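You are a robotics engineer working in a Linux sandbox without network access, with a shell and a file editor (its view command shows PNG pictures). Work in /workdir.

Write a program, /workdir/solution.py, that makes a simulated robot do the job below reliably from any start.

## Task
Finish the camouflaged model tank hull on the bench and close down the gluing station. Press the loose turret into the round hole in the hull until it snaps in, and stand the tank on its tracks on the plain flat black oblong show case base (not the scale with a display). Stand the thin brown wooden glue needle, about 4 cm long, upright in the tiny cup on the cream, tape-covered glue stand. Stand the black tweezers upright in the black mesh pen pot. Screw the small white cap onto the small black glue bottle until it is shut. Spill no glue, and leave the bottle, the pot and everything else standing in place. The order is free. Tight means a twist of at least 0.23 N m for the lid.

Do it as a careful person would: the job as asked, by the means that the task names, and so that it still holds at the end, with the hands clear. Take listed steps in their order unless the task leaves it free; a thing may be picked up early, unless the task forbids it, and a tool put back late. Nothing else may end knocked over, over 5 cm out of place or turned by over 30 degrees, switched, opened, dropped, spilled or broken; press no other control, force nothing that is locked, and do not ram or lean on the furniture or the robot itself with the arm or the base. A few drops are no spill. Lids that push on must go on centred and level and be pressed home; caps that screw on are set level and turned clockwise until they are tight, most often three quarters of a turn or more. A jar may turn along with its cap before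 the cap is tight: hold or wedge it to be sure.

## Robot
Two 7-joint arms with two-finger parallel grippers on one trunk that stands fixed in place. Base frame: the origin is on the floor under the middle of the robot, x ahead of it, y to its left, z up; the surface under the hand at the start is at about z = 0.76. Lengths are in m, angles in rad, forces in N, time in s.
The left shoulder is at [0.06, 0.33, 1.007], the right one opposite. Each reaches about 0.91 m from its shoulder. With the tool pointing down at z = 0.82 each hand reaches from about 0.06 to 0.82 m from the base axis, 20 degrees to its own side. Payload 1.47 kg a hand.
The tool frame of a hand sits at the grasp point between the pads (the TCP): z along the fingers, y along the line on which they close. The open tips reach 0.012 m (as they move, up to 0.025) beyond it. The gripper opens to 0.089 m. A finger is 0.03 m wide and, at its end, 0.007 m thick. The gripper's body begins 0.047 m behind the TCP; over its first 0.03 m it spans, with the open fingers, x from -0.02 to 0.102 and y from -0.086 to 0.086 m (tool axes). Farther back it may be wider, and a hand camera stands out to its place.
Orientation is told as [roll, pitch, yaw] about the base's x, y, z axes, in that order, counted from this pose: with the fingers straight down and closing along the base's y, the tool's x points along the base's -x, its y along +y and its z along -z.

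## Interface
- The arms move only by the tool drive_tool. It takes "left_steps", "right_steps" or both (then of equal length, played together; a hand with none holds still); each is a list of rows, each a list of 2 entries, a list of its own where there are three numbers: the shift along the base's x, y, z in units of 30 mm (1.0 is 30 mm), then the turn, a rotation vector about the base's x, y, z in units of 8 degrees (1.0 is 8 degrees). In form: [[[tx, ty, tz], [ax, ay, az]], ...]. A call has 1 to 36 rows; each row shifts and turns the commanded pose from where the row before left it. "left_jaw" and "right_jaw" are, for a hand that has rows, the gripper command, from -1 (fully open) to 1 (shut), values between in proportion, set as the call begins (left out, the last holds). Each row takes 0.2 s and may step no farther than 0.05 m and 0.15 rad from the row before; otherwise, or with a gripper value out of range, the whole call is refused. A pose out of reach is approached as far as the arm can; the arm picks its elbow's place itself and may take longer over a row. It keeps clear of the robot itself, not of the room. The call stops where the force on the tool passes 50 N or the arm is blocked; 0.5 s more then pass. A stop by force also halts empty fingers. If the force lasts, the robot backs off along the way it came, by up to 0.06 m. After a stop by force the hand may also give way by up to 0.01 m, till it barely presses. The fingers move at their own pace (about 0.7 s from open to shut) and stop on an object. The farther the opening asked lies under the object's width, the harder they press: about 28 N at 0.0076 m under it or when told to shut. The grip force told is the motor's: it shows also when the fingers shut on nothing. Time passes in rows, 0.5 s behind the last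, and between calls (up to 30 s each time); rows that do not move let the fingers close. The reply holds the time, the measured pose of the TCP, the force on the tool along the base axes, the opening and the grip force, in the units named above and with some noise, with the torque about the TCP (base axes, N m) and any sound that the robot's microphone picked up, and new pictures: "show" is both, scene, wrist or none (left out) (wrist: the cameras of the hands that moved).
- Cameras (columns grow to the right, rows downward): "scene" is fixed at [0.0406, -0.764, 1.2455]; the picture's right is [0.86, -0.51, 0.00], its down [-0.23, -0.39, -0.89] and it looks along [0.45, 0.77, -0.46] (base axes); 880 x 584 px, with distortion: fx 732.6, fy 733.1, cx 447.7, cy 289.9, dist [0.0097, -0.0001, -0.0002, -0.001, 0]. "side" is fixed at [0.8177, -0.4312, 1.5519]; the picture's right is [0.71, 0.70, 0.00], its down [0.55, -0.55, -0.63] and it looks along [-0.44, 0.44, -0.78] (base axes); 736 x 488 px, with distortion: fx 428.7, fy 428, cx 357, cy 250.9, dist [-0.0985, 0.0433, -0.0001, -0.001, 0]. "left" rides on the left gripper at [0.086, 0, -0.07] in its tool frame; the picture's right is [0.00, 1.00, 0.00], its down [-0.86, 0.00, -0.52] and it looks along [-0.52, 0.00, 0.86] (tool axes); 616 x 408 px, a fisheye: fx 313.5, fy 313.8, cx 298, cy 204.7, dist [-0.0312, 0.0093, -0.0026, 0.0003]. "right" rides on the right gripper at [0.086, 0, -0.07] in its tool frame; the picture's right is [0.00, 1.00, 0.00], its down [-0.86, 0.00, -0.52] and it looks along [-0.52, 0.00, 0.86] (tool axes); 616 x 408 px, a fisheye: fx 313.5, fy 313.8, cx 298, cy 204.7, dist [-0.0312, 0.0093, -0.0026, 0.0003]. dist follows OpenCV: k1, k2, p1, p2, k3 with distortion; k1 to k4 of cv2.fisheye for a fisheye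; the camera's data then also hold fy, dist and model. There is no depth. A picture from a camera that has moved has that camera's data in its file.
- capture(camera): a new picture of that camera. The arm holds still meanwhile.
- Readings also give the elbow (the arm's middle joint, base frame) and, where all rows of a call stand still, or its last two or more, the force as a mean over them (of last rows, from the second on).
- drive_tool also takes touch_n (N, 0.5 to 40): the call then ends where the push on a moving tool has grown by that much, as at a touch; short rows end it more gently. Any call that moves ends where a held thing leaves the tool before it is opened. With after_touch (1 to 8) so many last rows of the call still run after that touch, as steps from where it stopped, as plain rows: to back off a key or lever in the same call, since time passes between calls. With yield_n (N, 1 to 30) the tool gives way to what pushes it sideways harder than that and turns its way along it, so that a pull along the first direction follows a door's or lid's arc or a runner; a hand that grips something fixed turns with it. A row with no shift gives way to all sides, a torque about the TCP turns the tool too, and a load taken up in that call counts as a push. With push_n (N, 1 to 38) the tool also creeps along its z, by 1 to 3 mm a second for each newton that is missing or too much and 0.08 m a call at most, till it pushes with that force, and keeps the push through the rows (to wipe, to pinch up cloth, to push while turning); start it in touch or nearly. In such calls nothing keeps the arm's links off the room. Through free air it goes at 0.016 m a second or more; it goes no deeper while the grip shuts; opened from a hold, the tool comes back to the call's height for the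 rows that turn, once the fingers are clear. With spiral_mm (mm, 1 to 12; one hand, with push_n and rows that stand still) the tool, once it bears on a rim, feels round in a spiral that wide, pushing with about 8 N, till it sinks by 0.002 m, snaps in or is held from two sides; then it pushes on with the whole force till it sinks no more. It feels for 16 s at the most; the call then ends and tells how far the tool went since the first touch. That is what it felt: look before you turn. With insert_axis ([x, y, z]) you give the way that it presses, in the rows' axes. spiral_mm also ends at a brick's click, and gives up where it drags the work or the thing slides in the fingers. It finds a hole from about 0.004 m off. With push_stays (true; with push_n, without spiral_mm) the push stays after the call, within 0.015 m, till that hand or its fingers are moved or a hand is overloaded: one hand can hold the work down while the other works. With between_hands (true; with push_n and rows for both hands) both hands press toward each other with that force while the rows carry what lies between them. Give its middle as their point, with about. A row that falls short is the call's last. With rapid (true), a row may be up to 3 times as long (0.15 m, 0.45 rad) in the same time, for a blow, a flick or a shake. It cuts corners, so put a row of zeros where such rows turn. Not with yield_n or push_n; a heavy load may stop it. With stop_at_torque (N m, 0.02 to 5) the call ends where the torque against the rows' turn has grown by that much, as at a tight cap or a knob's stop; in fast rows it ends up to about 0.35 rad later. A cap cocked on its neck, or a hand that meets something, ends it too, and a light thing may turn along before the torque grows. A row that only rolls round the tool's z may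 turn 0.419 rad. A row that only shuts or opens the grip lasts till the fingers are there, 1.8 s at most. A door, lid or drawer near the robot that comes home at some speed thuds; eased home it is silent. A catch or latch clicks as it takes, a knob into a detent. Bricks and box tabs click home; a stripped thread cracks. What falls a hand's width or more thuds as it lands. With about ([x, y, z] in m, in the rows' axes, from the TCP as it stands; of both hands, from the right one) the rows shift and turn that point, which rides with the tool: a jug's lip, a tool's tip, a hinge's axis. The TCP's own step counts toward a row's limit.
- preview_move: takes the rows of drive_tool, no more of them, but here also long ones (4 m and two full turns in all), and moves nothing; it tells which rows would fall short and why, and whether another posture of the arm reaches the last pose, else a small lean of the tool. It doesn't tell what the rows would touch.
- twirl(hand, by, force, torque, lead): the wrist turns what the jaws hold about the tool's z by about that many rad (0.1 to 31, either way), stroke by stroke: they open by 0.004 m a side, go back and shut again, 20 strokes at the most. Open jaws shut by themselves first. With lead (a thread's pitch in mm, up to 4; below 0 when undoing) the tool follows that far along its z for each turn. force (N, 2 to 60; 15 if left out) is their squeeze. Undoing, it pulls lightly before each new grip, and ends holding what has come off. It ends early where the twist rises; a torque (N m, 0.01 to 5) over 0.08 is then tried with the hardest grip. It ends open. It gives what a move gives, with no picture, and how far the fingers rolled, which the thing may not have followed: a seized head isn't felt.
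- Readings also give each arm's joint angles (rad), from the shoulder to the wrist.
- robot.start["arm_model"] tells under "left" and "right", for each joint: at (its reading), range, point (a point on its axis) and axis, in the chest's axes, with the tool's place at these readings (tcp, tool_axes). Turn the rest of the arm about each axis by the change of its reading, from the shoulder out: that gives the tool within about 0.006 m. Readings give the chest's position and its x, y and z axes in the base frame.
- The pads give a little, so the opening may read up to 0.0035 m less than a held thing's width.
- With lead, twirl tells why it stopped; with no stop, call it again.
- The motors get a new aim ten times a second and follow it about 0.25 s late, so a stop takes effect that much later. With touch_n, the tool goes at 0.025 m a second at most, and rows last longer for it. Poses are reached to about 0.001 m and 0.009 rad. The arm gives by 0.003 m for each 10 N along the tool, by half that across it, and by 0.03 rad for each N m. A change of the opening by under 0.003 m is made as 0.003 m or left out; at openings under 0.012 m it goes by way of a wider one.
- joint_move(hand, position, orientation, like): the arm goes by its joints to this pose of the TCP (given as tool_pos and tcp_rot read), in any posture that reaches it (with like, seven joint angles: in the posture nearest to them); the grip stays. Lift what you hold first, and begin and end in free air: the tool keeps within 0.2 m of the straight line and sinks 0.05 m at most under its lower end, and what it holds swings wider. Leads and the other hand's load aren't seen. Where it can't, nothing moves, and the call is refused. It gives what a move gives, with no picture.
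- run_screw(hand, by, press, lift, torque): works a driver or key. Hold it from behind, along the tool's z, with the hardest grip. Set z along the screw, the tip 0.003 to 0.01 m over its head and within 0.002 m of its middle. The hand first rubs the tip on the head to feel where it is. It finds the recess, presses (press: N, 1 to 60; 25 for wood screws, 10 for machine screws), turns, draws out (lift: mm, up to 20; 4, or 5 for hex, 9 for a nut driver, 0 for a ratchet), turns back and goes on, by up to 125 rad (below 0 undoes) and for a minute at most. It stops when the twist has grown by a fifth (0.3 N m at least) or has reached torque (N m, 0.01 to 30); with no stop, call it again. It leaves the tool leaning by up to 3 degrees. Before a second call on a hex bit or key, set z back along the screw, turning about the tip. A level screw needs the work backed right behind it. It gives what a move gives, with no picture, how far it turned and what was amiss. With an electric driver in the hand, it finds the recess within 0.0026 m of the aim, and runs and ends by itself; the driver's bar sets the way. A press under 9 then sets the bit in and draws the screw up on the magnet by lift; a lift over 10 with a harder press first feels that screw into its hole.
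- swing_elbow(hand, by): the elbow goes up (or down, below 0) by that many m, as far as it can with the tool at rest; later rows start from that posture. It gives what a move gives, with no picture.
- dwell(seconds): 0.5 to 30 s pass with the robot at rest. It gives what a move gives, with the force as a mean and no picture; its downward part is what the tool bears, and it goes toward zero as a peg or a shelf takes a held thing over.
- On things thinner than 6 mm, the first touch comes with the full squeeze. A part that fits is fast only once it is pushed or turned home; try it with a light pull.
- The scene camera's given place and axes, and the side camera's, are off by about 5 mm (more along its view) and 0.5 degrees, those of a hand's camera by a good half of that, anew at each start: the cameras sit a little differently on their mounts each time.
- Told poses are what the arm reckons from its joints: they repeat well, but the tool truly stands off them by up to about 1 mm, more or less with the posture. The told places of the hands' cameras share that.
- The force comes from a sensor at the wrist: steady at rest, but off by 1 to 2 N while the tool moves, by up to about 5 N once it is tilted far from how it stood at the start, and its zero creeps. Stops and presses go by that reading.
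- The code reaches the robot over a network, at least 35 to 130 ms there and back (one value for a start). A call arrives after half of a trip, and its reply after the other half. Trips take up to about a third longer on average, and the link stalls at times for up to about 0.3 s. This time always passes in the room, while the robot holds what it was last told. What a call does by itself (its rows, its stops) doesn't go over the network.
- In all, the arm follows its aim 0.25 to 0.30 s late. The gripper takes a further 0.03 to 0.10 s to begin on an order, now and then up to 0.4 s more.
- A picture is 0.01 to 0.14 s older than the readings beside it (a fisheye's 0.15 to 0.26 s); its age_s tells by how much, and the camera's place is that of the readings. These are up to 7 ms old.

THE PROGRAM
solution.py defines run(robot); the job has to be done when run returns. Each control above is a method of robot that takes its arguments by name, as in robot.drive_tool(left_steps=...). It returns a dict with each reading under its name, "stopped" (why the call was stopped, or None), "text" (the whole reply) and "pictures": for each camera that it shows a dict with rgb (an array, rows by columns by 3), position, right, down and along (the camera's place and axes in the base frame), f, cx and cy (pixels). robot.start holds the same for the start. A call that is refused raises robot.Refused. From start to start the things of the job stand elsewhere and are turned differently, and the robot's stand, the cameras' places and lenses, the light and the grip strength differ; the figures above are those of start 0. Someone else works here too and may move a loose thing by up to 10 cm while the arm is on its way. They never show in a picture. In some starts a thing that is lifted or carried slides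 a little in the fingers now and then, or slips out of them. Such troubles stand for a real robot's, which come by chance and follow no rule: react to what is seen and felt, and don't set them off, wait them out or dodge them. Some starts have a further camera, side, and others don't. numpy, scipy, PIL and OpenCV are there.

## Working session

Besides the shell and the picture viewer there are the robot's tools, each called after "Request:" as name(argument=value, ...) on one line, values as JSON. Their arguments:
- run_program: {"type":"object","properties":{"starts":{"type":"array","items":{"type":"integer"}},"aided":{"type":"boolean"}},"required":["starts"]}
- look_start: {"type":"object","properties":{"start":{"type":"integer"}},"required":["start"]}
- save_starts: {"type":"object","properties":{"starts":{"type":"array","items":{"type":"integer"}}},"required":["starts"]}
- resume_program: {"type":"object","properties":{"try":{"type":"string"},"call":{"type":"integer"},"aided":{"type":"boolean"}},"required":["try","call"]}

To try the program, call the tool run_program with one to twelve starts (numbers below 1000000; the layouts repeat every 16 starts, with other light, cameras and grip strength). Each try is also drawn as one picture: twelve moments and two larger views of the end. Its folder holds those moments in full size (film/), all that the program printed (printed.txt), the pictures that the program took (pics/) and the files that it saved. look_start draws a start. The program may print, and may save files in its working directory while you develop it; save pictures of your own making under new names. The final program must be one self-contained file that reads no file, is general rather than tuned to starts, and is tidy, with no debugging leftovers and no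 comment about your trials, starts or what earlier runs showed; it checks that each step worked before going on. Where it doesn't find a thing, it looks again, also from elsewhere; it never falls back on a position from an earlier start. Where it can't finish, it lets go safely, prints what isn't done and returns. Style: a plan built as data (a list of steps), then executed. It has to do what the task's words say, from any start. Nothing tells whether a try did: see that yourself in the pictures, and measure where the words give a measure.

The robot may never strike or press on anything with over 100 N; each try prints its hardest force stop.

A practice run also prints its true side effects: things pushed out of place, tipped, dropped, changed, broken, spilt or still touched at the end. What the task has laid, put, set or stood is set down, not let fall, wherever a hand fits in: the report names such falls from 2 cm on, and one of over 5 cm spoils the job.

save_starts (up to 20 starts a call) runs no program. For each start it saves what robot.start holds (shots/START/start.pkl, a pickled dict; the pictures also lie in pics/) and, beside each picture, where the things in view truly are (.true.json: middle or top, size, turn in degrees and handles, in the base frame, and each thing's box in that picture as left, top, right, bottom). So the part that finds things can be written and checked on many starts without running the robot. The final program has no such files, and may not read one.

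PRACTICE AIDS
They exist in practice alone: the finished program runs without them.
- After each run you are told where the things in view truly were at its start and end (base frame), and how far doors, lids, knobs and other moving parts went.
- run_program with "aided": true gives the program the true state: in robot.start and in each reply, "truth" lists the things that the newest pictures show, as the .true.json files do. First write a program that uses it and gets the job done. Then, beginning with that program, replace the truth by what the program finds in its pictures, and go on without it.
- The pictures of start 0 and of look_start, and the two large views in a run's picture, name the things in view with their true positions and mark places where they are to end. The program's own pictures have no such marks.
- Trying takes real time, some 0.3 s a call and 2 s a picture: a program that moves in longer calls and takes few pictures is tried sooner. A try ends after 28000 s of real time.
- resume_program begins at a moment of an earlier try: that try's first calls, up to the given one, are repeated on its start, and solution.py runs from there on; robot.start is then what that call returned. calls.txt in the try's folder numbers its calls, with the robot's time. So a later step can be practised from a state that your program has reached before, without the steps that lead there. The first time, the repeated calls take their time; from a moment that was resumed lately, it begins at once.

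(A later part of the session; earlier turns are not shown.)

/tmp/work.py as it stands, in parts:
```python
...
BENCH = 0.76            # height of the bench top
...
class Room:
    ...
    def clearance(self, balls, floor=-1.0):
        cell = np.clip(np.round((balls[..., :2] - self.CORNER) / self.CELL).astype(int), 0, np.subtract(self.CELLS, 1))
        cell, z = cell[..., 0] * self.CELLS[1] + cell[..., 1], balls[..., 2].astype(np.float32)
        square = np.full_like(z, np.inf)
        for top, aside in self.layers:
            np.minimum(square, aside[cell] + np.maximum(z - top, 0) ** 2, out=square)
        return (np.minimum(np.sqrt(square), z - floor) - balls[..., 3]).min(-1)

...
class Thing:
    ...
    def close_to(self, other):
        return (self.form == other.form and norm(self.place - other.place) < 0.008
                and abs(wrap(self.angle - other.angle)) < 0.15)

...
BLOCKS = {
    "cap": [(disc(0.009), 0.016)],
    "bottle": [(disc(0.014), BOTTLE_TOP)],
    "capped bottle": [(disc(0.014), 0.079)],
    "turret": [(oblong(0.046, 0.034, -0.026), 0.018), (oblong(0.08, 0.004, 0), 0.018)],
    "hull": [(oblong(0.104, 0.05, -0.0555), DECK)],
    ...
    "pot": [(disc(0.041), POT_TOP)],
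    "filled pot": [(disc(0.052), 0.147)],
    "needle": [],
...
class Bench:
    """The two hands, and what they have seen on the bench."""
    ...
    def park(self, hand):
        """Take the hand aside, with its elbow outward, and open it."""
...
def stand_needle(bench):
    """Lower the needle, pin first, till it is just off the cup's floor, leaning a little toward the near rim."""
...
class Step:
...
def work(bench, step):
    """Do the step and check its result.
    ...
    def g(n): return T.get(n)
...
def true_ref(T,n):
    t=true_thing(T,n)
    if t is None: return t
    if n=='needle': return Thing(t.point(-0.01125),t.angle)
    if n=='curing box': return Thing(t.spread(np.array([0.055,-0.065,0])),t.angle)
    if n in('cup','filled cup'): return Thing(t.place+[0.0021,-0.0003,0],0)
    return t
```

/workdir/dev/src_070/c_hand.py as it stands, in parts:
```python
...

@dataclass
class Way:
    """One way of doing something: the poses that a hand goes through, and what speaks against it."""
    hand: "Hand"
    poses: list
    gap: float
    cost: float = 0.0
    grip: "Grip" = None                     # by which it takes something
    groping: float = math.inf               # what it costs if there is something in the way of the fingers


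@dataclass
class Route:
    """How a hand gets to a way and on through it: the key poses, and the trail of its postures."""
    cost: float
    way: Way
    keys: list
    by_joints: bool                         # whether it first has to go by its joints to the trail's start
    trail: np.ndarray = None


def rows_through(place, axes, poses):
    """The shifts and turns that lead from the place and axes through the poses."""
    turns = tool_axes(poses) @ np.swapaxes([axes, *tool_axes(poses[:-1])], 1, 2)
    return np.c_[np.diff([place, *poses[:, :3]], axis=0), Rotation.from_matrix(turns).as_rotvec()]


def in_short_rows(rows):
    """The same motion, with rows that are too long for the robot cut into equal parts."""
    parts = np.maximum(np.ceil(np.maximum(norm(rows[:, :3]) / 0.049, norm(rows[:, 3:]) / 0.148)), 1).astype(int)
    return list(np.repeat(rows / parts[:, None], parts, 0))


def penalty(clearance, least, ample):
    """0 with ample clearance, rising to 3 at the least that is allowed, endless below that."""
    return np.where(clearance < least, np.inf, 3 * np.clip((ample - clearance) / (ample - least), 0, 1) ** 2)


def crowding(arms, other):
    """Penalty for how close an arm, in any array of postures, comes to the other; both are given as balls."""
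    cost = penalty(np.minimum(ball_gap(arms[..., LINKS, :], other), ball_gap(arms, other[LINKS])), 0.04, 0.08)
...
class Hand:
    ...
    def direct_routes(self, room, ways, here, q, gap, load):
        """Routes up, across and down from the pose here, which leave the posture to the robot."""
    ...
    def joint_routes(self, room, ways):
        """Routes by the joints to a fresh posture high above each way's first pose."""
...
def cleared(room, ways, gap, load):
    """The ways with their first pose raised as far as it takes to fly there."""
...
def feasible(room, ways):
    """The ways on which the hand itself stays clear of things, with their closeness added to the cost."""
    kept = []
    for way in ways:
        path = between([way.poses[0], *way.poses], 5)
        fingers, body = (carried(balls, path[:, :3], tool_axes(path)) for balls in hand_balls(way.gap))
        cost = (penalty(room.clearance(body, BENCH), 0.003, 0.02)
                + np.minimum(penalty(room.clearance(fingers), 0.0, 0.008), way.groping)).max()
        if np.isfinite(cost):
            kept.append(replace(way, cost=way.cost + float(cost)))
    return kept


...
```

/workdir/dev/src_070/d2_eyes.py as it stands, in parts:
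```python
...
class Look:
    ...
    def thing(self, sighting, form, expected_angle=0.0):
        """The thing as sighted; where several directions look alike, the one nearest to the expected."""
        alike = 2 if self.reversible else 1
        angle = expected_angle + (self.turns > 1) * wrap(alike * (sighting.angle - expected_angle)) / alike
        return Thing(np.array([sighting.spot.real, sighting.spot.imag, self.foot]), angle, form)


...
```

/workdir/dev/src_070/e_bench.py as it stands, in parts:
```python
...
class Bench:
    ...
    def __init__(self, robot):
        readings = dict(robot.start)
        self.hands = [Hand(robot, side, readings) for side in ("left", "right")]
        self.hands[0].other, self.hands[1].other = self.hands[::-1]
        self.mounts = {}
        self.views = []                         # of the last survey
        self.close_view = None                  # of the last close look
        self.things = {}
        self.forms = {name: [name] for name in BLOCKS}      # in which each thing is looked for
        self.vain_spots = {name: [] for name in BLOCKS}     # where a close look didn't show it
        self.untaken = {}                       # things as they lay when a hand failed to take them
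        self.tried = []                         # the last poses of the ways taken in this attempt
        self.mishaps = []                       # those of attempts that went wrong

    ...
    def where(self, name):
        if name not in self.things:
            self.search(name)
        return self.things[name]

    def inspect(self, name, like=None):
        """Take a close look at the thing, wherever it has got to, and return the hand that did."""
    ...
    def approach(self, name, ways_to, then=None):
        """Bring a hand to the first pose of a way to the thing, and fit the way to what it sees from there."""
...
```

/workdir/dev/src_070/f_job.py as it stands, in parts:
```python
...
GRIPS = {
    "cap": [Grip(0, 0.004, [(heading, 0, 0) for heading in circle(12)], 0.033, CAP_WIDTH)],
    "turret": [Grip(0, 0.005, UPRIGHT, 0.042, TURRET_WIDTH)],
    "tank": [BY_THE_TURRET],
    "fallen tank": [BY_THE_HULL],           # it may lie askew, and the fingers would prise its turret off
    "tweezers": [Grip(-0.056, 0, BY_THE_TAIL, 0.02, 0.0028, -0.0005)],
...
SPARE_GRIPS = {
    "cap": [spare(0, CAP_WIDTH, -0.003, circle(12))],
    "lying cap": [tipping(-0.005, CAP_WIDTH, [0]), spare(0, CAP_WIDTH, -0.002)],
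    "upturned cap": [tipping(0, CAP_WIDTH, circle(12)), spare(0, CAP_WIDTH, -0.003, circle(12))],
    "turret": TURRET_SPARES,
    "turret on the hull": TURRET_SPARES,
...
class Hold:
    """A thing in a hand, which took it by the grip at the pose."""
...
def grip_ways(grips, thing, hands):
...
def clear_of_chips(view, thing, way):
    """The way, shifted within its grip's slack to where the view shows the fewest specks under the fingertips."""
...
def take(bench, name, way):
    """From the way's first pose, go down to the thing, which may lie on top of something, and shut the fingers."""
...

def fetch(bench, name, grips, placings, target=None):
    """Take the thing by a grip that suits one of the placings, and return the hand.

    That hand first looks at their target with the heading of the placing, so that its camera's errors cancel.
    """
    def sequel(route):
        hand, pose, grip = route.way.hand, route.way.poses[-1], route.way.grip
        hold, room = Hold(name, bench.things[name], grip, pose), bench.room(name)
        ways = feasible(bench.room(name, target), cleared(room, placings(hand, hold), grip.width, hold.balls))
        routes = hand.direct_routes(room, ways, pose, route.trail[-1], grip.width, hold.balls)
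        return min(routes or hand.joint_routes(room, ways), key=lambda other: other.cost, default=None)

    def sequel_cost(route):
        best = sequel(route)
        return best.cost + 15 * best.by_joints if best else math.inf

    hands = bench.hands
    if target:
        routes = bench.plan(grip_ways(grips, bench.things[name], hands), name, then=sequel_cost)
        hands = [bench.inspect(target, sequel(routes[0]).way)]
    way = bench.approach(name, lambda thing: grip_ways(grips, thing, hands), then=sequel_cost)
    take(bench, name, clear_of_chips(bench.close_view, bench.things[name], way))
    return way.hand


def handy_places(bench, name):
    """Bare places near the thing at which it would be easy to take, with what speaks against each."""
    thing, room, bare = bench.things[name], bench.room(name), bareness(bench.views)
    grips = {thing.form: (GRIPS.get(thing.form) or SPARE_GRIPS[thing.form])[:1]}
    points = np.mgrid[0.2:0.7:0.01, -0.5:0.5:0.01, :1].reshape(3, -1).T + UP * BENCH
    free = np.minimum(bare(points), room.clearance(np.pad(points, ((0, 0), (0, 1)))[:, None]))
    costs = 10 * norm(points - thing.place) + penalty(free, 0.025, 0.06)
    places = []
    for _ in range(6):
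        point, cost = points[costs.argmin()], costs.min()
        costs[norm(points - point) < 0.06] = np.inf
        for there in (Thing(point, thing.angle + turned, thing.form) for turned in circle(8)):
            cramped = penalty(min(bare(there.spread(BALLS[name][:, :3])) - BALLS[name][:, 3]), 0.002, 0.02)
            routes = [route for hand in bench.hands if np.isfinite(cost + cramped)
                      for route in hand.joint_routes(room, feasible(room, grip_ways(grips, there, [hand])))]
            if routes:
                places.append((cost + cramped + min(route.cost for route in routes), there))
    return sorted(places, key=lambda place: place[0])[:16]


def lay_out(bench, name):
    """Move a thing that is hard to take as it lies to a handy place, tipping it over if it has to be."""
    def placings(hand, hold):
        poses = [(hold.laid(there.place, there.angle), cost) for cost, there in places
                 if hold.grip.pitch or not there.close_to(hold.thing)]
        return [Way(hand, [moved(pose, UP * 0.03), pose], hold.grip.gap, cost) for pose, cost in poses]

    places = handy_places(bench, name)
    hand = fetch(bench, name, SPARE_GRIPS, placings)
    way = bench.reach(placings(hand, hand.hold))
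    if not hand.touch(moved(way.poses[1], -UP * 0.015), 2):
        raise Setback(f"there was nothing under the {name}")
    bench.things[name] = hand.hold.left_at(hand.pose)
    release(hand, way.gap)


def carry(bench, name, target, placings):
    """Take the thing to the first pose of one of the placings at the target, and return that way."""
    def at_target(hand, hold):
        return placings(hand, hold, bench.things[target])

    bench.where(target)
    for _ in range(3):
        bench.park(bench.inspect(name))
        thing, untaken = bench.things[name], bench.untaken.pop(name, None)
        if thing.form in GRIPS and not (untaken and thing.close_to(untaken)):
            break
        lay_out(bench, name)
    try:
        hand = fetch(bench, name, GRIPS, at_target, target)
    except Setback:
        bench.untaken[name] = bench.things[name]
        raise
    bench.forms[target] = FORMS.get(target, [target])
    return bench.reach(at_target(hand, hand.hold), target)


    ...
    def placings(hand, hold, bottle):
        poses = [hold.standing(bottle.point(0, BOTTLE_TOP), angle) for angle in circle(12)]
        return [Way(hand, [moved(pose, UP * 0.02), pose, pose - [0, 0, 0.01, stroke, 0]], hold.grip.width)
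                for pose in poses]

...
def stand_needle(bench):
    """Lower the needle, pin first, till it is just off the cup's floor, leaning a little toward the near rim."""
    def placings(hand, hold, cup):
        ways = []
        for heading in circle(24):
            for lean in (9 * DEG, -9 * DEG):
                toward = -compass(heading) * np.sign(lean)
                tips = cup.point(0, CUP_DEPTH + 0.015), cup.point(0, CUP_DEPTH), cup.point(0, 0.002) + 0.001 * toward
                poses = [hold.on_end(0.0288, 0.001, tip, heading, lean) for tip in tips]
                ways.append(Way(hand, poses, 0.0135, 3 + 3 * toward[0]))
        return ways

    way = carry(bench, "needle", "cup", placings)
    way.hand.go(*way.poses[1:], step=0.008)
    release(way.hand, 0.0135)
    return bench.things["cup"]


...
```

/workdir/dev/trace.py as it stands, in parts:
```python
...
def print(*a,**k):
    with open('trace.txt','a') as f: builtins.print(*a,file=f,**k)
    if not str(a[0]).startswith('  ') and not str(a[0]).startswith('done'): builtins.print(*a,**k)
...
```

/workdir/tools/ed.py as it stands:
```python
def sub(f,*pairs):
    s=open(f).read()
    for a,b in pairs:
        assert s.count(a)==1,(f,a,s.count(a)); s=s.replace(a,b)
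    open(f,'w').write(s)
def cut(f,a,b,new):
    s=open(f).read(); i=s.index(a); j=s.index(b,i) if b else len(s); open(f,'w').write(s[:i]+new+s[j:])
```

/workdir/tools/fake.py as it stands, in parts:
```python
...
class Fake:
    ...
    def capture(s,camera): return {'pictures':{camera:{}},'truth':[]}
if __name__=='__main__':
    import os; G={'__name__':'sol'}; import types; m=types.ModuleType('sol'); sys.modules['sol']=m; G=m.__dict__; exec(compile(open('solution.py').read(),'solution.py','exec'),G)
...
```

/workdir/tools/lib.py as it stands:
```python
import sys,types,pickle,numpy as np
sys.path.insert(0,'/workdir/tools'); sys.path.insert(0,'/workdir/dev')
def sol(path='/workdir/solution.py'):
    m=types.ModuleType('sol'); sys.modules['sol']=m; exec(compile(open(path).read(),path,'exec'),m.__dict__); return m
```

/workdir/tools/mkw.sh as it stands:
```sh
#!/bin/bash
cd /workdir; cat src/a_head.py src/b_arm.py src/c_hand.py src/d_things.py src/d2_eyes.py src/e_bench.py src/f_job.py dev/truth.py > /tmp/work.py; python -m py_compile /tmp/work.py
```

```bash
cd /workdir; cat tools/fake3.py; echo ----; cat tools/offb.py; echo ----; cat tools/ed.py; grep -n "def bareness" -A22 src/d2_eyes.py
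```

```text
"""kinematic dry run of the aided program"""
import sys,os,time,pickle,glob,json,numpy as np
sys.path.insert(0,'/workdir/tools')
from lib import sol
from fake import Fake
def run(start):
    m=sol(); f=Fake(m.__dict__,start,verbose=False); T={t['name']+('' if 'centre' in t else '^'):t for t in f.start['truth']}
    cup=np.array(T['glue cup^']['top'])
    T.setdefault('lid',dict(name='lid',centre=list(cup+[0.149,-0.179,-0.011]),yaw=0,tilt=0,foot_top_z=[0.76,0.776]))
    T.setdefault('model turret',dict(name='model turret',centre=list(cup+[0.254,0.308,-0.006]),yaw=-89,tilt=0,foot_top_z=[0.764,0.782]))
    T.setdefault('curing box',dict(name='curing box',centre=list(cup+[0.219,-0.389,0.033]),yaw=-89,tilt=0))
    f.capture=lambda camera:{'pictures':{camera:{}},'truth':list(T.values())}
    d0=f.drive_tool; W={0.033:0.0172,0.042:0.035,0.046:0.035,0.02:0.002,0.0125:0.0035,0.0115:0.0035,0.04:0.0265,0.028:0.0172,0.0252:0.0172,0.078:0.05}
    def drive(**k):
        old=dict(f.gap); r=d0(**k)
        for h in('left','right'):
            if k.get(h+'_jaw')==1: f.gap[h]=r[h+'_finger_gap']=W.get(round(old[h],4),0)
        if "touch_n" in k and len(k.get("left_steps") or k["right_steps"])<36: r["stopped"]="touch"
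        if 'push_n' in k: r['heard']='snap'
        return r
    f.drive_tool=drive
    c=[0]
    def twist(h,a): c[0]+=1; return 0.3*(c[0]%3!=1)
    m.twist=twist; m.SHOOT=False
    m.Mount=lambda p:None; m.View=lambda p,q:type("V",(),{"sample":lambda s,c,pts,spots,*a:np.zeros((len(spots),len(pts)))})()
    m.found=lambda n,v,r,x:m.replace(m.true_ref(T,n[0]),form=n[0])
    m.located=lambda n,v,e:m.replace(e,form="fallen tank") if e.form=="tank" and PR[0] else e; PR=[0]; pt=m.PLAN[6].do; m.PLAN[6].do=lambda b:(PR.__setitem__(0,1),pt(b))[1]
    m.bareness=lambda v:(lambda p:0*p[...,0]+0.06)
    def peck(hand,pose,play,depth,home=None): hand.go(pose); hand.touch(m.moved(pose,-m.UP*(depth+0.005)))
    m.peck=peck
    def lift(h): return -1.2 if h.hold else 0
    m.Hand.lift=lift
    os.makedirs('/tmp/fk',exist_ok=True); cwd=os.getcwd(); os.chdir('/tmp/fk'); t=time.process_time()
    try: m.run(f)
    finally: os.chdir(cwd)
    print('START',start,'cpu %.0f'%(time.process_time()-t),'calls',f.calls,'jmoves',len(f.log),'time %.0f'%f.t)
for s in sys.argv[1:]: run(int(s))
----
"""a Bench rebuilt offline from a run's pictures"""
import sys,pickle,glob,numpy as np,time
sys.path.insert(0,'/workdir/tools')
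from lib import sol
from fake import Fake
np.set_printoptions(suppress=True,linewidth=170,precision=3)
def load(f): return pickle.load(open(f,'rb'))
def offbench(path,at,survey=0,m=None):
    m=m or sol(); f=Fake(m.__dict__,0,verbose=False); P=lambda i:load(glob.glob(path+'/%03d_*.pkl'%i)[0])
    st=P(at)['state']
    for h in f.q: f.q[h]=np.array(st[h+'_joint angles'])
    f.start.update(f.rep()); b=m.Bench(f); H={h.side:h for h in b.hands}
    first=[P(i) for i in range(10)]
    for s in H: b.mounts[H[s]]=m.Mount([p for p in first if p['side']==s])
    V=lambda p:m.View(p,b.mounts[H[p['side']]])
    b.views=[V(p) for p in first]
    for n in ("curing box","bottle","pot","case","hull","cup"): b.spot(n)
    if survey: b.views=[V(P(i)) for i in range(survey,survey+10)]
    b.V=lambda i:V(P(i))
    return m,f,b
----
def sub(f,*pairs):
    s=open(f).read()
    for a,b in pairs:
        assert s.count(a)==1,(f,a,s.count(a)); s=s.replace(a,b)
    open(f,'w').write(s)
def cut(f,a,b,new):
    s=open(f).read(); i=s.index(a); j=s.index(b,i) if b else len(s); open(f,'w').write(s[:i]+new+s[j:])
395:def bareness(views):
396-    """A function that tells how far round points on the bench the views show its plain, light top without a speck."""
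397-    cell, corner = 0.002, np.array([0.1, -0.6])
398-    spots = (np.mgrid[:350, :600].transpose(1, 2, 0) * cell + corner) @ [1, 1j]
399-
400-    def maps(channel, points):
401-        values = np.array([view.sample(channel, points, spots.ravel(), np.zeros(1), BENCH).max(1) for view in views])
402-        return np.where([abs(spots - view.spot) < 0.25 for view in views], values.reshape(-1, *spots.shape), np.nan)
403-
404-    lights, streaks = maps(LIGHT, dots((0, 0, 0))), maps(STREAK, ring(1, 0, 5))
405-    edges = np.hypot(*np.gradient(ndimage.gaussian_filter(lights, (0, 0.8, 0.8)), axis=(1, 2)))
406-    plain = 2 * ((edges < 0.04) & (lights > np.nanmedian(lights) - 0.3)).sum(0) > np.isfinite(edges).sum(0)
407-    plain &= np.nansum(streaks - 0.02 - np.nanmedian(streaks), 0) < 0
408-    distances = cell * ndimage.distance_transform_edt(np.pad(plain, 1))[1:-1, 1:-1]
409-    return lambda points: values_at(distances.T, (points[..., :2] - corner) / cell)
```

```bash
cd /workdir; cat > tools/ncost.py <<'E'
"""cost of taking the needle as it lies, over layouts and small shifts"""
import sys,os,time,numpy as np
sys.path.insert(0,'/workdir/tools')
from lib import sol
from fake import Fake
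np.set_printoptions(suppress=True,precision=3,linewidth=170)
def bench(start,m):
    f=Fake(m.__dict__,start,verbose=False); T={t['name']+('' if 'centre' in t else '^'):t for t in f.start['truth']}
    cup=np.array(T['glue cup^']['top'])
    T.setdefault('model turret',dict(name='model turret',centre=list(cup+[0.254,0.308,-0.006]),yaw=-89,tilt=0,foot_top_z=[0.764,0.782]))
    T.setdefault('curing box',dict(name='curing box',centre=list(cup+[0.219,-0.389,0.033]),yaw=-89,tilt=0))
    b=m.Bench(f); b.views=[0]
    for n,k in (("curing box",)*2,("capped bottle","bottle"),("filled pot","pot"),("case",)*2,("hull",)*2,("cup",)*2,("turret",)*2,("needle",)*2):
        b.things[n]=m.replace(m.true_ref(T,k),form=n)
    for h in b.hands: b.park(h)
    return f,b
class Got(Exception): pass
if __name__=='__main__':
    m=sol('/tmp/work.py')
    for s in map(int,sys.argv[1:]):
        f,b=bench(s,m); n0=b.things['needle']
        p0=m.Bench.plan
        def plan(self,ways,*t,then=None):
            r=p0(self,ways,*t,then=then)
            if then and t==('needle',): raise Got(r[0],then(r[0]))
            return r
        m.Bench.plan=plan; i0=m.Bench.inspect; m.Bench.inspect=lambda self,n,like=None:self.hands[0]
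        for dx,dy,da in ((0,0,0),(0,-0.02,0),(0,-0.09,-4),(0,0.03,0),(-0.03,0,0),(0,-0.05,30),(0,-0.05,-30),(0,-0.05,90),(0,-0.05,180)):
            b.things['needle']=m.replace(n0,place=n0.place+[dx,dy,0],angle=n0.angle+da*m.DEG); b.untaken.clear(); t=time.process_time()
            try: m.stand_needle(b)
            except Got as g: r,c=g.args; print(s,b.things['needle'].place[:2],da,r.way.hand.side,'tilt %.0f total %.1f sequel %.1f way %.1f joints %d q4 %.2f cpu %.1f'%(r.way.poses[-1][4]/m.DEG,r.cost,c,r.way.cost,r.by_joints,r.trail[-1][3],time.process_time()-t))
            except m.Setback as e: print(s,b.things['needle'].place[:2],da,e)
        m.Bench.plan=p0; m.Bench.inspect=i0
E
export OMP_NUM_THREADS=1; time (python tools/ncost.py 0 2 1 > /tmp/fa.txt 2>&1 & python tools/ncost.py 5 6 10 14 > /tmp/fb.txt 2>&1; wait); cat /tmp/fa.txt /tmp/fb.txt
```

```text
0 [0.262 0.125] 0 right tilt 63 total 5.0 sequel 1.3 way 1.1 joints 1 q4 2.14 cpu 1.7
0 [0.262 0.105] 0 right tilt 63 total 4.2 sequel 1.2 way 0.3 joints 1 q4 2.21 cpu 1.6
0 [0.262 0.035] -4 right tilt 63 total 4.3 sequel 1.2 way 0.3 joints 1 q4 2.39 cpu 2.6
0 [0.262 0.155] 0 no arm can get there
0 [0.232 0.125] 0 right tilt 63 total 4.3 sequel 1.3 way 0.3 joints 1 q4 2.13 cpu 1.6
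0 [0.262 0.075] 30 left tilt 63 total 4.3 sequel 1.5 way 0.3 joints 1 q4 2.48 cpu 1.1
0 [0.262 0.075] -30 no arm can get there
0 [0.262 0.075] 90 right tilt 63 total 6.1 sequel 2.1 way 1.0 joints 1 q4 2.80 cpu 1.6
0 [0.262 0.075] 180 right tilt 57 total 8.2 sequel 1.1 way 4.8 joints 1 q4 1.62 cpu 6.3
2 [0.312 0.125] 0 right tilt 63 total 4.6 sequel 1.3 way 0.4 joints 1 q4 2.13 cpu 1.5
2 [0.312 0.105] 0 right tilt 63 total 4.2 sequel 1.2 way 0.3 joints 1 q4 2.20 cpu 1.5
2 [0.312 0.035] -4 right tilt 63 total 4.1 sequel 1.2 way 0.3 joints 1 q4 2.40 cpu 2.4
2 [0.312 0.155] 0 no arm can get there
2 [0.282 0.125] 0 right tilt 63 total 4.4 sequel 1.4 way 0.3 joints 1 q4 2.13 cpu 1.6
2 [0.312 0.075] 30 left tilt 63 total 4.1 sequel 1.4 way 0.3 joints 1 q4 2.46 cpu 1.2
2 [0.312 0.075] -30 right tilt 49 total 10.3 sequel 1.9 way 5.0 joints 1 q4 2.00 cpu 4.1
2 [0.312 0.075] 90 left tilt 63 total 5.6 sequel 1.7 way 1.4 joints 1 q4 1.73 cpu 2.4
2 [0.312 0.075] 180 left tilt 49 total 9.2 sequel 1.2 way 5.8 joints 1 q4 1.97 cpu 2.2
1 [0.262 0.075] 0 right tilt 63 total 4.3 sequel 1.3 way 0.3 joints 1 q4 2.31 cpu 1.3
1 [0.262 0.055] 0 right tilt 63 total 4.4 sequel 1.3 way 0.3 joints 1 q4 2.38 cpu 1.6
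1 [ 0.262 -0.015] -4 right tilt 63 total 4.4 sequel 1.4 way 0.3 joints 1 q4 2.57 cpu 2.0
1 [0.262 0.105] 0 right tilt 63 total 4.3 sequel 1.4 way 0.3 joints 1 q4 2.21 cpu 1.3
1 [0.232 0.075] 0 right tilt 63 total 4.4 sequel 1.4 way 0.3 joints 1 q4 2.31 cpu 1.3
1 [0.262 0.025] 30 left tilt 63 total 4.6 sequel 1.5 way 0.3 joints 1 q4 2.27 cpu 1.1
1 [0.262 0.025] -30 right tilt 63 total 4.3 sequel 1.4 way 0.3 joints 1 q4 2.10 cpu 1.1
1 [0.262 0.025] 90 left tilt 63 total 5.4 sequel 1.7 way 1.0 joints 1 q4 1.59 cpu 1.2
1 [0.262 0.025] 180 left tilt 49 total 8.2 sequel 1.1 way 5.0 joints 1 q4 2.05 cpu 5.2
5 [0.312 0.175] 0 left tilt 57 total 13.6 sequel 5.2 way 4.2 joints 1 q4 2.83 cpu 1.7
5 [0.312 0.155] 0 right tilt 63 total 5.1 sequel 1.5 way 0.3 joints 1 q4 2.02 cpu 1.6
5 [0.312 0.085] -4 right tilt 63 total 4.1 sequel 1.1 way 0.3 joints 1 q4 2.22 cpu 1.6
5 [0.312 0.205] 0 no arm can get there
5 [0.282 0.175] 0 left tilt 57 total 13.0 sequel 6.9 way 2.5 joints 1 q4 2.80 cpu 1.9
5 [0.312 0.125] 30 right tilt 63 total 4.4 sequel 1.4 way 0.3 joints 1 q4 2.45 cpu 2.0
5 [0.312 0.125] -30 left tilt 49 total 17.7 sequel 6.5 way 5.0 joints 1 q4 3.01 cpu 1.1
5 [0.312 0.125] 90 left tilt 63 total 5.4 sequel 1.6 way 1.4 joints 1 q4 1.95 cpu 2.0
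5 [0.312 0.125] 180 right tilt 49 total 8.9 sequel 1.3 way 5.8 joints 0 q4 1.33 cpu 2.3
6 [0.312 0.175] 0 left tilt 57 total 12.0 sequel 5.2 way 2.5 joints 1 q4 2.84 cpu 1.1
6 [0.312 0.155] 0 right tilt 63 total 5.1 sequel 1.5 way 0.3 joints 1 q4 2.03 cpu 1.4
6 [0.312 0.085] -4 right tilt 63 total 4.1 sequel 1.1 way 0.3 joints 1 q4 2.22 cpu 1.0
6 [0.312 0.205] 0 no arm can get there
6 [0.282 0.175] 0 left tilt 57 total 13.0 sequel 6.9 way 2.5 joints 1 q4 2.80 cpu 1.2
6 [0.312 0.125] 30 right tilt 63 total 4.4 sequel 1.4 way 0.3 joints 1 q4 2.45 cpu 1.3
6 [0.312 0.125] -30 left tilt 49 total 17.7 sequel 6.5 way 5.0 joints 1 q4 3.01 cpu 0.8
6 [0.312 0.125] 90 left tilt 63 total 5.0 sequel 1.6 way 1.0 joints 1 q4 1.95 cpu 1.4
6 [0.312 0.125] 180 right tilt 63 total 3.7 sequel 1.4 way 0.3 joints 0 q4 1.01 cpu 2.2
10 [0.262 0.175] 0 left tilt 57 total 8.8 sequel 2.6 way 2.5 joints 1 q4 2.79 cpu 1.3
10 [0.262 0.155] 0 right tilt 63 total 5.3 sequel 1.4 way 0.3 joints 1 q4 2.03 cpu 1.6
10 [0.262 0.085] -4 right tilt 63 total 4.0 sequel 1.1 way 0.3 joints 1 q4 2.23 cpu 1.6
10 [0.262 0.205] 0 no arm can get there
10 [0.232 0.175] 0 left tilt 57 total 24.7 sequel 17.0 way 2.5 joints 1 q4 2.94 cpu 3.0
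10 [0.262 0.125] 30 left tilt 63 total 4.2 sequel 1.4 way 0.3 joints 1 q4 2.67 cpu 2.4
10 [0.262 0.125] -30 no arm can get there
10 [0.262 0.125] 90 right tilt 63 total 5.0 sequel 1.9 way 1.0 joints 0 q4 2.56 cpu 1.4
10 [0.262 0.125] 180 right tilt 57 total 7.8 sequel 1.1 way 4.2 joints 1 q4 1.43 cpu 3.7
14 [0.262 0.175] 0 left tilt 57 total 8.9 sequel 2.6 way 2.5 joints 1 q4 2.79 cpu 0.9
14 [0.262 0.155] 0 right tilt 63 total 5.3 sequel 1.4 way 0.3 joints 1 q4 2.03 cpu 1.2
14 [0.262 0.085] -4 right tilt 63 total 4.1 sequel 1.1 way 0.3 joints 1 q4 2.23 cpu 1.3
14 [0.262 0.205] 0 no arm can get there
14 [0.232 0.175] 0 left tilt 57 total 26.3 sequel 17.0 way 4.0 joints 1 q4 2.94 cpu 2.1
14 [0.262 0.125] 30 left tilt 63 total 4.3 sequel 1.4 way 0.3 joints 1 q4 2.67 cpu 1.6
14 [0.262 0.125] -30 no arm can get there
14 [0.262 0.125] 90 left tilt 63 total 5.9 sequel 1.9 way 1.0 joints 1 q4 2.03 cpu 1.6
14 [0.262 0.125] 180 right tilt 57 total 7.0 sequel 1.1 way 4.0 joints 0 q4 1.40 cpu 1.2
real	0m52.461s
user	1m40.871s
sys	0m2.192s
```

```bash
cd /workdir; python3 - <<'E'
import sys; sys.path.insert(0,'tools')
from ed import sub,cut
sub('src/c_hand.py',
("""        cost = (penalty(room.clearance(body, BENCH), 0.003, 0.02)
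                + np.minimum(penalty(room.clearance(fingers), 0.0, 0.008), way.groping)).max()
""","""        brushing = penalty(room.clearance(fingers), 0.0, 0.008)
        brushing[-5:] = np.minimum(brushing[-5:], way.groping)
        cost = (penalty(room.clearance(body, BENCH), 0.003, 0.02) + brushing).max()
"""),
("""    groping: float = math.inf               # what it costs if there is something in the way of the fingers
""","""    groping: float = math.inf               # what it costs if the fingers may meet something on its last leg
"""))
cut('src/f_job.py','def fetch(bench, name, grips','def handy_places','''@dataclass
class Errand:
    """A thing that is to be taken by a grip that suits one of the placings, which may lie at a target."""
    bench: Bench
    name: str
    grips: dict
    placings: callable
    target: str = None

    def sequel(self, route):
        """The best route to a placing from the grip at the end of this one, if there is any."""
        bench, name = self.bench, self.name
        hand, pose, grip = route.way.hand, route.way.poses[-1], route.way.grip
        hold, room = Hold(name, bench.things[name], grip, pose), bench.room(name)
        ways = feasible(bench.room(name, self.target), cleared(room, self.placings(hand, hold), grip.width, hold.balls))
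        routes = hand.direct_routes(room, ways, pose, route.trail[-1], grip.width, hold.balls)
        return min(routes or hand.joint_routes(room, ways), key=lambda other: other.cost, default=None)

    def sequel_cost(self, route):
        best = self.sequel(route)
        return best.cost + 15 * best.by_joints if best else math.inf

    def best_route(self):
        ways = grip_ways(self.grips, self.bench.things[self.name], self.bench.hands)
        return self.bench.plan(ways, self.name, then=self.sequel_cost)[0]

    def within(self, effort):
        """Whether the errand can be run without costing more than that."""
        try:
            return effort == math.inf or self.best_route().cost < effort
        except OutOfReach:
            return False

    def fetch(self):
        """Take the thing, and return the hand.

        That hand first looks at the target with the heading of the placing, so that its camera's errors cancel.
        """
        bench, name = self.bench, self.name
        hands = [bench.inspect(self.target, self.sequel(self.best_route()).way)] if self.target else bench.hands
        way = bench.approach(name, lambda thing: grip_ways(self.grips, thing, hands), then=self.sequel_cost)
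        take(bench, name, clear_of_chips(bench.close_view, bench.things[name], way))
        return way.hand


''')
sub('src/f_job.py',
("""    places = handy_places(bench, name)
    hand = fetch(bench, name, SPARE_GRIPS, placings)
""","""    bench.layings[name] += 1
    places = handy_places(bench, name)
    hand = Errand(bench, name, SPARE_GRIPS, placings).fetch()
"""),
('''def carry(bench, name, target, placings):
    """Take the thing to the first pose of one of the placings at the target, and return that way."""
''','''def carry(bench, name, target, placings, effort=math.inf):
    """Take the thing to the first pose of one of the placings at the target, and return that way.

    It is first laid out afresh if it can't be taken as it lies, or not within the effort, which doubles each time.
    """
'''),
("""    bench.where(target)
    for _ in range(3):
""","""    errand = Errand(bench, name, GRIPS, at_target, target)
    bench.where(target)
    for _ in range(3):
"""),
("""        if thing.form in GRIPS and not (untaken and thing.close_to(untaken)):
            break
""","""        if (thing.form in GRIPS and not (untaken and thing.close_to(untaken))
                and errand.within(effort * 2 ** bench.layings[name])):
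            break
"""),
("        hand = fetch(bench, name, GRIPS, at_target, target)\n","        hand = errand.fetch()\n"),
('''    way = carry(bench, "needle", "cup", placings)
''','''    way = carry(bench, "needle", "cup", placings, effort=7.5)       # dropped on a long, high way, it is easily lost
'''))
sub('src/e_bench.py',
("""        self.tried = []   ""","""        self.layings = dict.fromkeys(BLOCKS, 0)             # how often each thing was to be laid out afresh
        self.tried = []   """))
E
tools/mkw.sh; diff -r dev/src_070 src | head -150; cat runs/070_start74/pics/062_right.json | head -c 700; echo; ls runs/070_start74/pics | head -30 | tr '\n' ' '; grep -n "class Mount" -A60 src/d2_eyes.py | head -120
```

```text
diff -r dev/src_070/c_hand.py src/c_hand.py
20c20
<     groping: float = math.inf               # what it costs if there is something in the way of the fingers
---
>     groping: float = math.inf               # what it costs if the fingers may meet something on its last leg
314,315c314,316
<         cost = (penalty(room.clearance(body, BENCH), 0.003, 0.02)
<                 + np.minimum(penalty(room.clearance(fingers), 0.0, 0.008), way.groping)).max()
---
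>         brushing = penalty(room.clearance(fingers), 0.0, 0.008)
>         brushing[-5:] = np.minimum(brushing[-5:], way.groping)
>         cost = (penalty(room.clearance(body, BENCH), 0.003, 0.02) + brushing).max()
diff -r dev/src_070/e_bench.py src/e_bench.py
28a29
>         self.layings = dict.fromkeys(BLOCKS, 0)             # how often each thing was to be laid out afresh
diff -r dev/src_070/f_job.py src/f_job.py
154,159c154,165
< def fetch(bench, name, grips, placings, target=None):
<     """Take the thing by a grip that suits one of the placings, and return the hand.
< 
<     That hand first looks at their target with the heading of the placing, so that its camera's errors cancel.
<     """
<     def sequel(route):
---
> @dataclass
> class Errand:
>     """A thing that is to be taken by a grip that suits one of the placings, which may lie at a target."""
>     bench: Bench
>     name: str
>     grips: dict
>     placings: callable
>     target: str = None
> 
>     def sequel(self, route):
>         """The best route to a placing from the grip at the end of this one, if there is any."""
>         bench, name = self.bench, self.name
162c168
<         ways = feasible(bench.room(name, target), cleared(room, placings(hand, hold), grip.width, hold.balls))
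---
>         ways = feasible(bench.room(name, self.target), cleared(room, self.placings(hand, hold), grip.width, hold.balls))
166,167c172,173
<     def sequel_cost(route):
<         best = sequel(route)
---
>     def sequel_cost(self, route):
>         best = self.sequel(route)
170,176c176,196
<     hands = bench.hands
<     if target:
<         routes = bench.plan(grip_ways(grips, bench.things[name], hands), name, then=sequel_cost)
<         hands = [bench.inspect(target, sequel(routes[0]).way)]
<     way = bench.approach(name, lambda thing: grip_ways(grips, thing, hands), then=sequel_cost)
<     take(bench, name, clear_of_chips(bench.close_view, bench.things[name], way))
<     return way.hand
---
>     def best_route(self):
>         ways = grip_ways(self.grips, self.bench.things[self.name], self.bench.hands)
>         return self.bench.plan(ways, self.name, then=self.sequel_cost)[0]
> 
>     def within(self, effort):
>         """Whether the errand can be run without costing more than that."""
>         try:
>             return effort == math.inf or self.best_route().cost < effort
>         except OutOfReach:
>             return False
> 
>     def fetch(self):
>         """Take the thing, and return the hand.
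> 
>         That hand first looks at the target with the heading of the placing, so that its camera's errors cancel.
>         """
>         bench, name = self.bench, self.name
>         hands = [bench.inspect(self.target, self.sequel(self.best_route()).way)] if self.target else bench.hands
>         way = bench.approach(name, lambda thing: grip_ways(self.grips, thing, hands), then=self.sequel_cost)
>         take(bench, name, clear_of_chips(bench.close_view, bench.things[name], way))
>         return way.hand
205a226
>     bench.layings[name] += 1
207c228
<     hand = fetch(bench, name, SPARE_GRIPS, placings)
---
>     hand = Errand(bench, name, SPARE_GRIPS, placings).fetch()
215,216c236,240
< def carry(bench, name, target, placings):
<     """Take the thing to the first pose of one of the placings at the target, and return that way."""
---
> def carry(bench, name, target, placings, effort=math.inf):
>     """Take the thing to the first pose of one of the placings at the target, and return that way.
> 
>     It is first laid out afresh if it can't be taken as it lies, or not within the effort, which doubles each time.
>     """
219a244
>     errand = Errand(bench, name, GRIPS, at_target, target)
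224c249,250
<         if thing.form in GRIPS and not (untaken and thing.close_to(untaken)):
---
>         if (thing.form in GRIPS and not (untaken and thing.close_to(untaken))
>                 and errand.within(effort * 2 ** bench.layings[name])):
228c254
<         hand = fetch(bench, name, GRIPS, at_target, target)
---
>         hand = errand.fetch()
455c481
<     way = carry(bench, "needle", "cup", placings)
---
>     way = carry(bench, "needle", "cup", placings, effort=7.5)       # dropped on a long, high way, it is easily lost
{"position": [0.4753, -0.1703, 0.9599], "right": [1.0, -0.0001, -0.0021], "down": [-0.0001, -1.0, 0.003], "along": [-0.0021, -0.003, -1.0], "f": 313.5, "cx": 298.0, "cy": 204.7, "fy": 313.8, "dist": [-0.0312, 0.0093, -0.0026, 0.0003], "model": "fisheye", "age_s": 0.157}
000_left.json 000_left.png 000_right.json 000_right.png 000_scene.json 000_scene.png 000_side.json 000_side.png 007_left.json 007_left.png 012_left.json 012_left.png 016_left.json 016_left.png 021_left.json 021_left.png 026_left.json 026_left.png 033_right.json 033_right.png 038_right.json 038_right.png 042_right.json 042_right.png 047_right.json 047_right.png 052_right.json 052_right.png 062_right.json 062_right.png 41:class Mount:
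42-    """How a hand's camera truly sits, judged by where the open fingers show in pictures of different places."""
43-
44-    EDGES = mirrored(np.vstack([np.linspace((0.015, 0.0464, 0.012), (0.015, 0.05, 0.012), 4),
45-                                np.linspace((0.011, 0.0443, 0.0124), (-0.012, 0.0443, 0.0124), 8),
46-                                np.linspace((-0.015, 0.0443, 0.008), (-0.015, 0.0443, -0.021), 8),
47-                                np.linspace((0.015, 0.0516, 0.01), (0.015, 0.0516, 0.001), 5)]))
48-    PADS = mirrored(np.linspace((0, 0.0444, 0.005), (0, 0.0444, -0.02), 10))
49-    FINGER = np.array([(x, y, z) for x in (-0.016, 0.016)
50-                       for y, z in ((0.0435, 0.0135), (0.053, 0.0135), (0.0435, -0.04), (0.06, -0.04))])
51-    KNUCKLES = np.array([(0.012, y, z) for y, z in ((0.05, -0.02), (0.09, -0.02), (0.11, -0.06), (0.05, -0.06))])
52-    BODY_ROW = 360                          # the gripper's body fills the picture from this row on
53-
54-    def __init__(self, pictures):
55-        self.lens = pictures[0]
56-        brightest = np.max([picture["rgb"].max(2) for picture in pictures], 0).astype(np.float32)
57-        pads = np.percentile(values_at(brightest, self.pixels(self.PADS, np.zeros(6))), 25)
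58-        halfway = (pads + np.median(brightest)) / 2
59-        dark = cv2.resize(brightest, None, fx=3, fy=3, interpolation=cv2.INTER_CUBIC) < halfway
60-        outside = (ndimage.distance_transform_edt(~dark) - ndimage.distance_transform_edt(dark)) / 3
61-
62-        def misfit(error):
63-            return values_at(outside, 3 * self.pixels(self.EDGES, error) + 1)
64-
65-        shifts = np.mgrid[-6:7, -6:7, -4:5, :1, :1, :1].reshape(6, -1).T * [0.0015, 0.0015, 0.003, 0, 0, 0]
66-        rough = min(shifts, key=lambda error: np.minimum(abs(misfit(error)), 4).sum())
67-        self.error = least_squares(lambda error: np.r_[misfit(error) / 0.5, error / 0.004], rough,
68-                                   x_scale=0.001, loss="soft_l1").x
69-        self.neutral = np.median([log_colours(picture)[:self.BODY_ROW] @ TINTS for picture in pictures], (0, 1, 2))
70-        self.hidden = np.zeros(brightest.shape, np.uint8)
71-        self.hidden[self.BODY_ROW:] = 1
72-        for part in (self.FINGER, self.KNUCKLES):
73-            for corners in np.split(self.pixels(mirrored(part), self.error), 2):
74-                cv2.fillConvexPoly(self.hidden, cv2.convexHull(np.round(corners).astype(np.int32)), 1)
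75-
76-    def pixels(self, points, error):
77-        place, axes = corrected(EYE, EYE_AXES, error)
78-        return fisheye(self.lens, (points - place) @ axes)
79-
80-
81-class View:
82-    """A picture redrawn as a plain camera in the same place would see it, looking straight down.
83-
84-    Places on the bench are complex numbers here: x + iy.
85-    """
86-
87-    FOCUS, HALF = 320, 330                  # in pixels
88-
89-    def __init__(self, picture, mount):
90-        told = Rotation.from_matrix(np.transpose([picture["right"], picture["down"], picture["along"]])).as_matrix()
91-        place, axes = corrected(np.array(picture["position"]), told, mount.error)
92-        self.spot, self.height = complex(*place[:2]), place[2]
93-        y, x = np.mgrid[-self.HALF:self.HALF + 1, -self.HALF:self.HALF + 1] / self.FOCUS
94-        pixels = fisheye(picture, np.stack([x, y, -np.ones_like(x)], -1) @ axes).astype(np.float32)
95-        colours = log_colours(picture)
96-        tints = np.maximum(colours @ TINTS - mount.neutral, -0.08)      # blue and green count as plain grey
97-        green = colours[..., 1].copy()
98-        channels = colours.max(2), *cv2.split(tints), abs(green - cv2.GaussianBlur(green, None, 1.5))
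99-        self.channels = [redrawn(np.where(mount.hidden, np.nan, channel), pixels) for channel in channels]
100-
101-    def sample(self, channel, points, spots, angles, foot):
```

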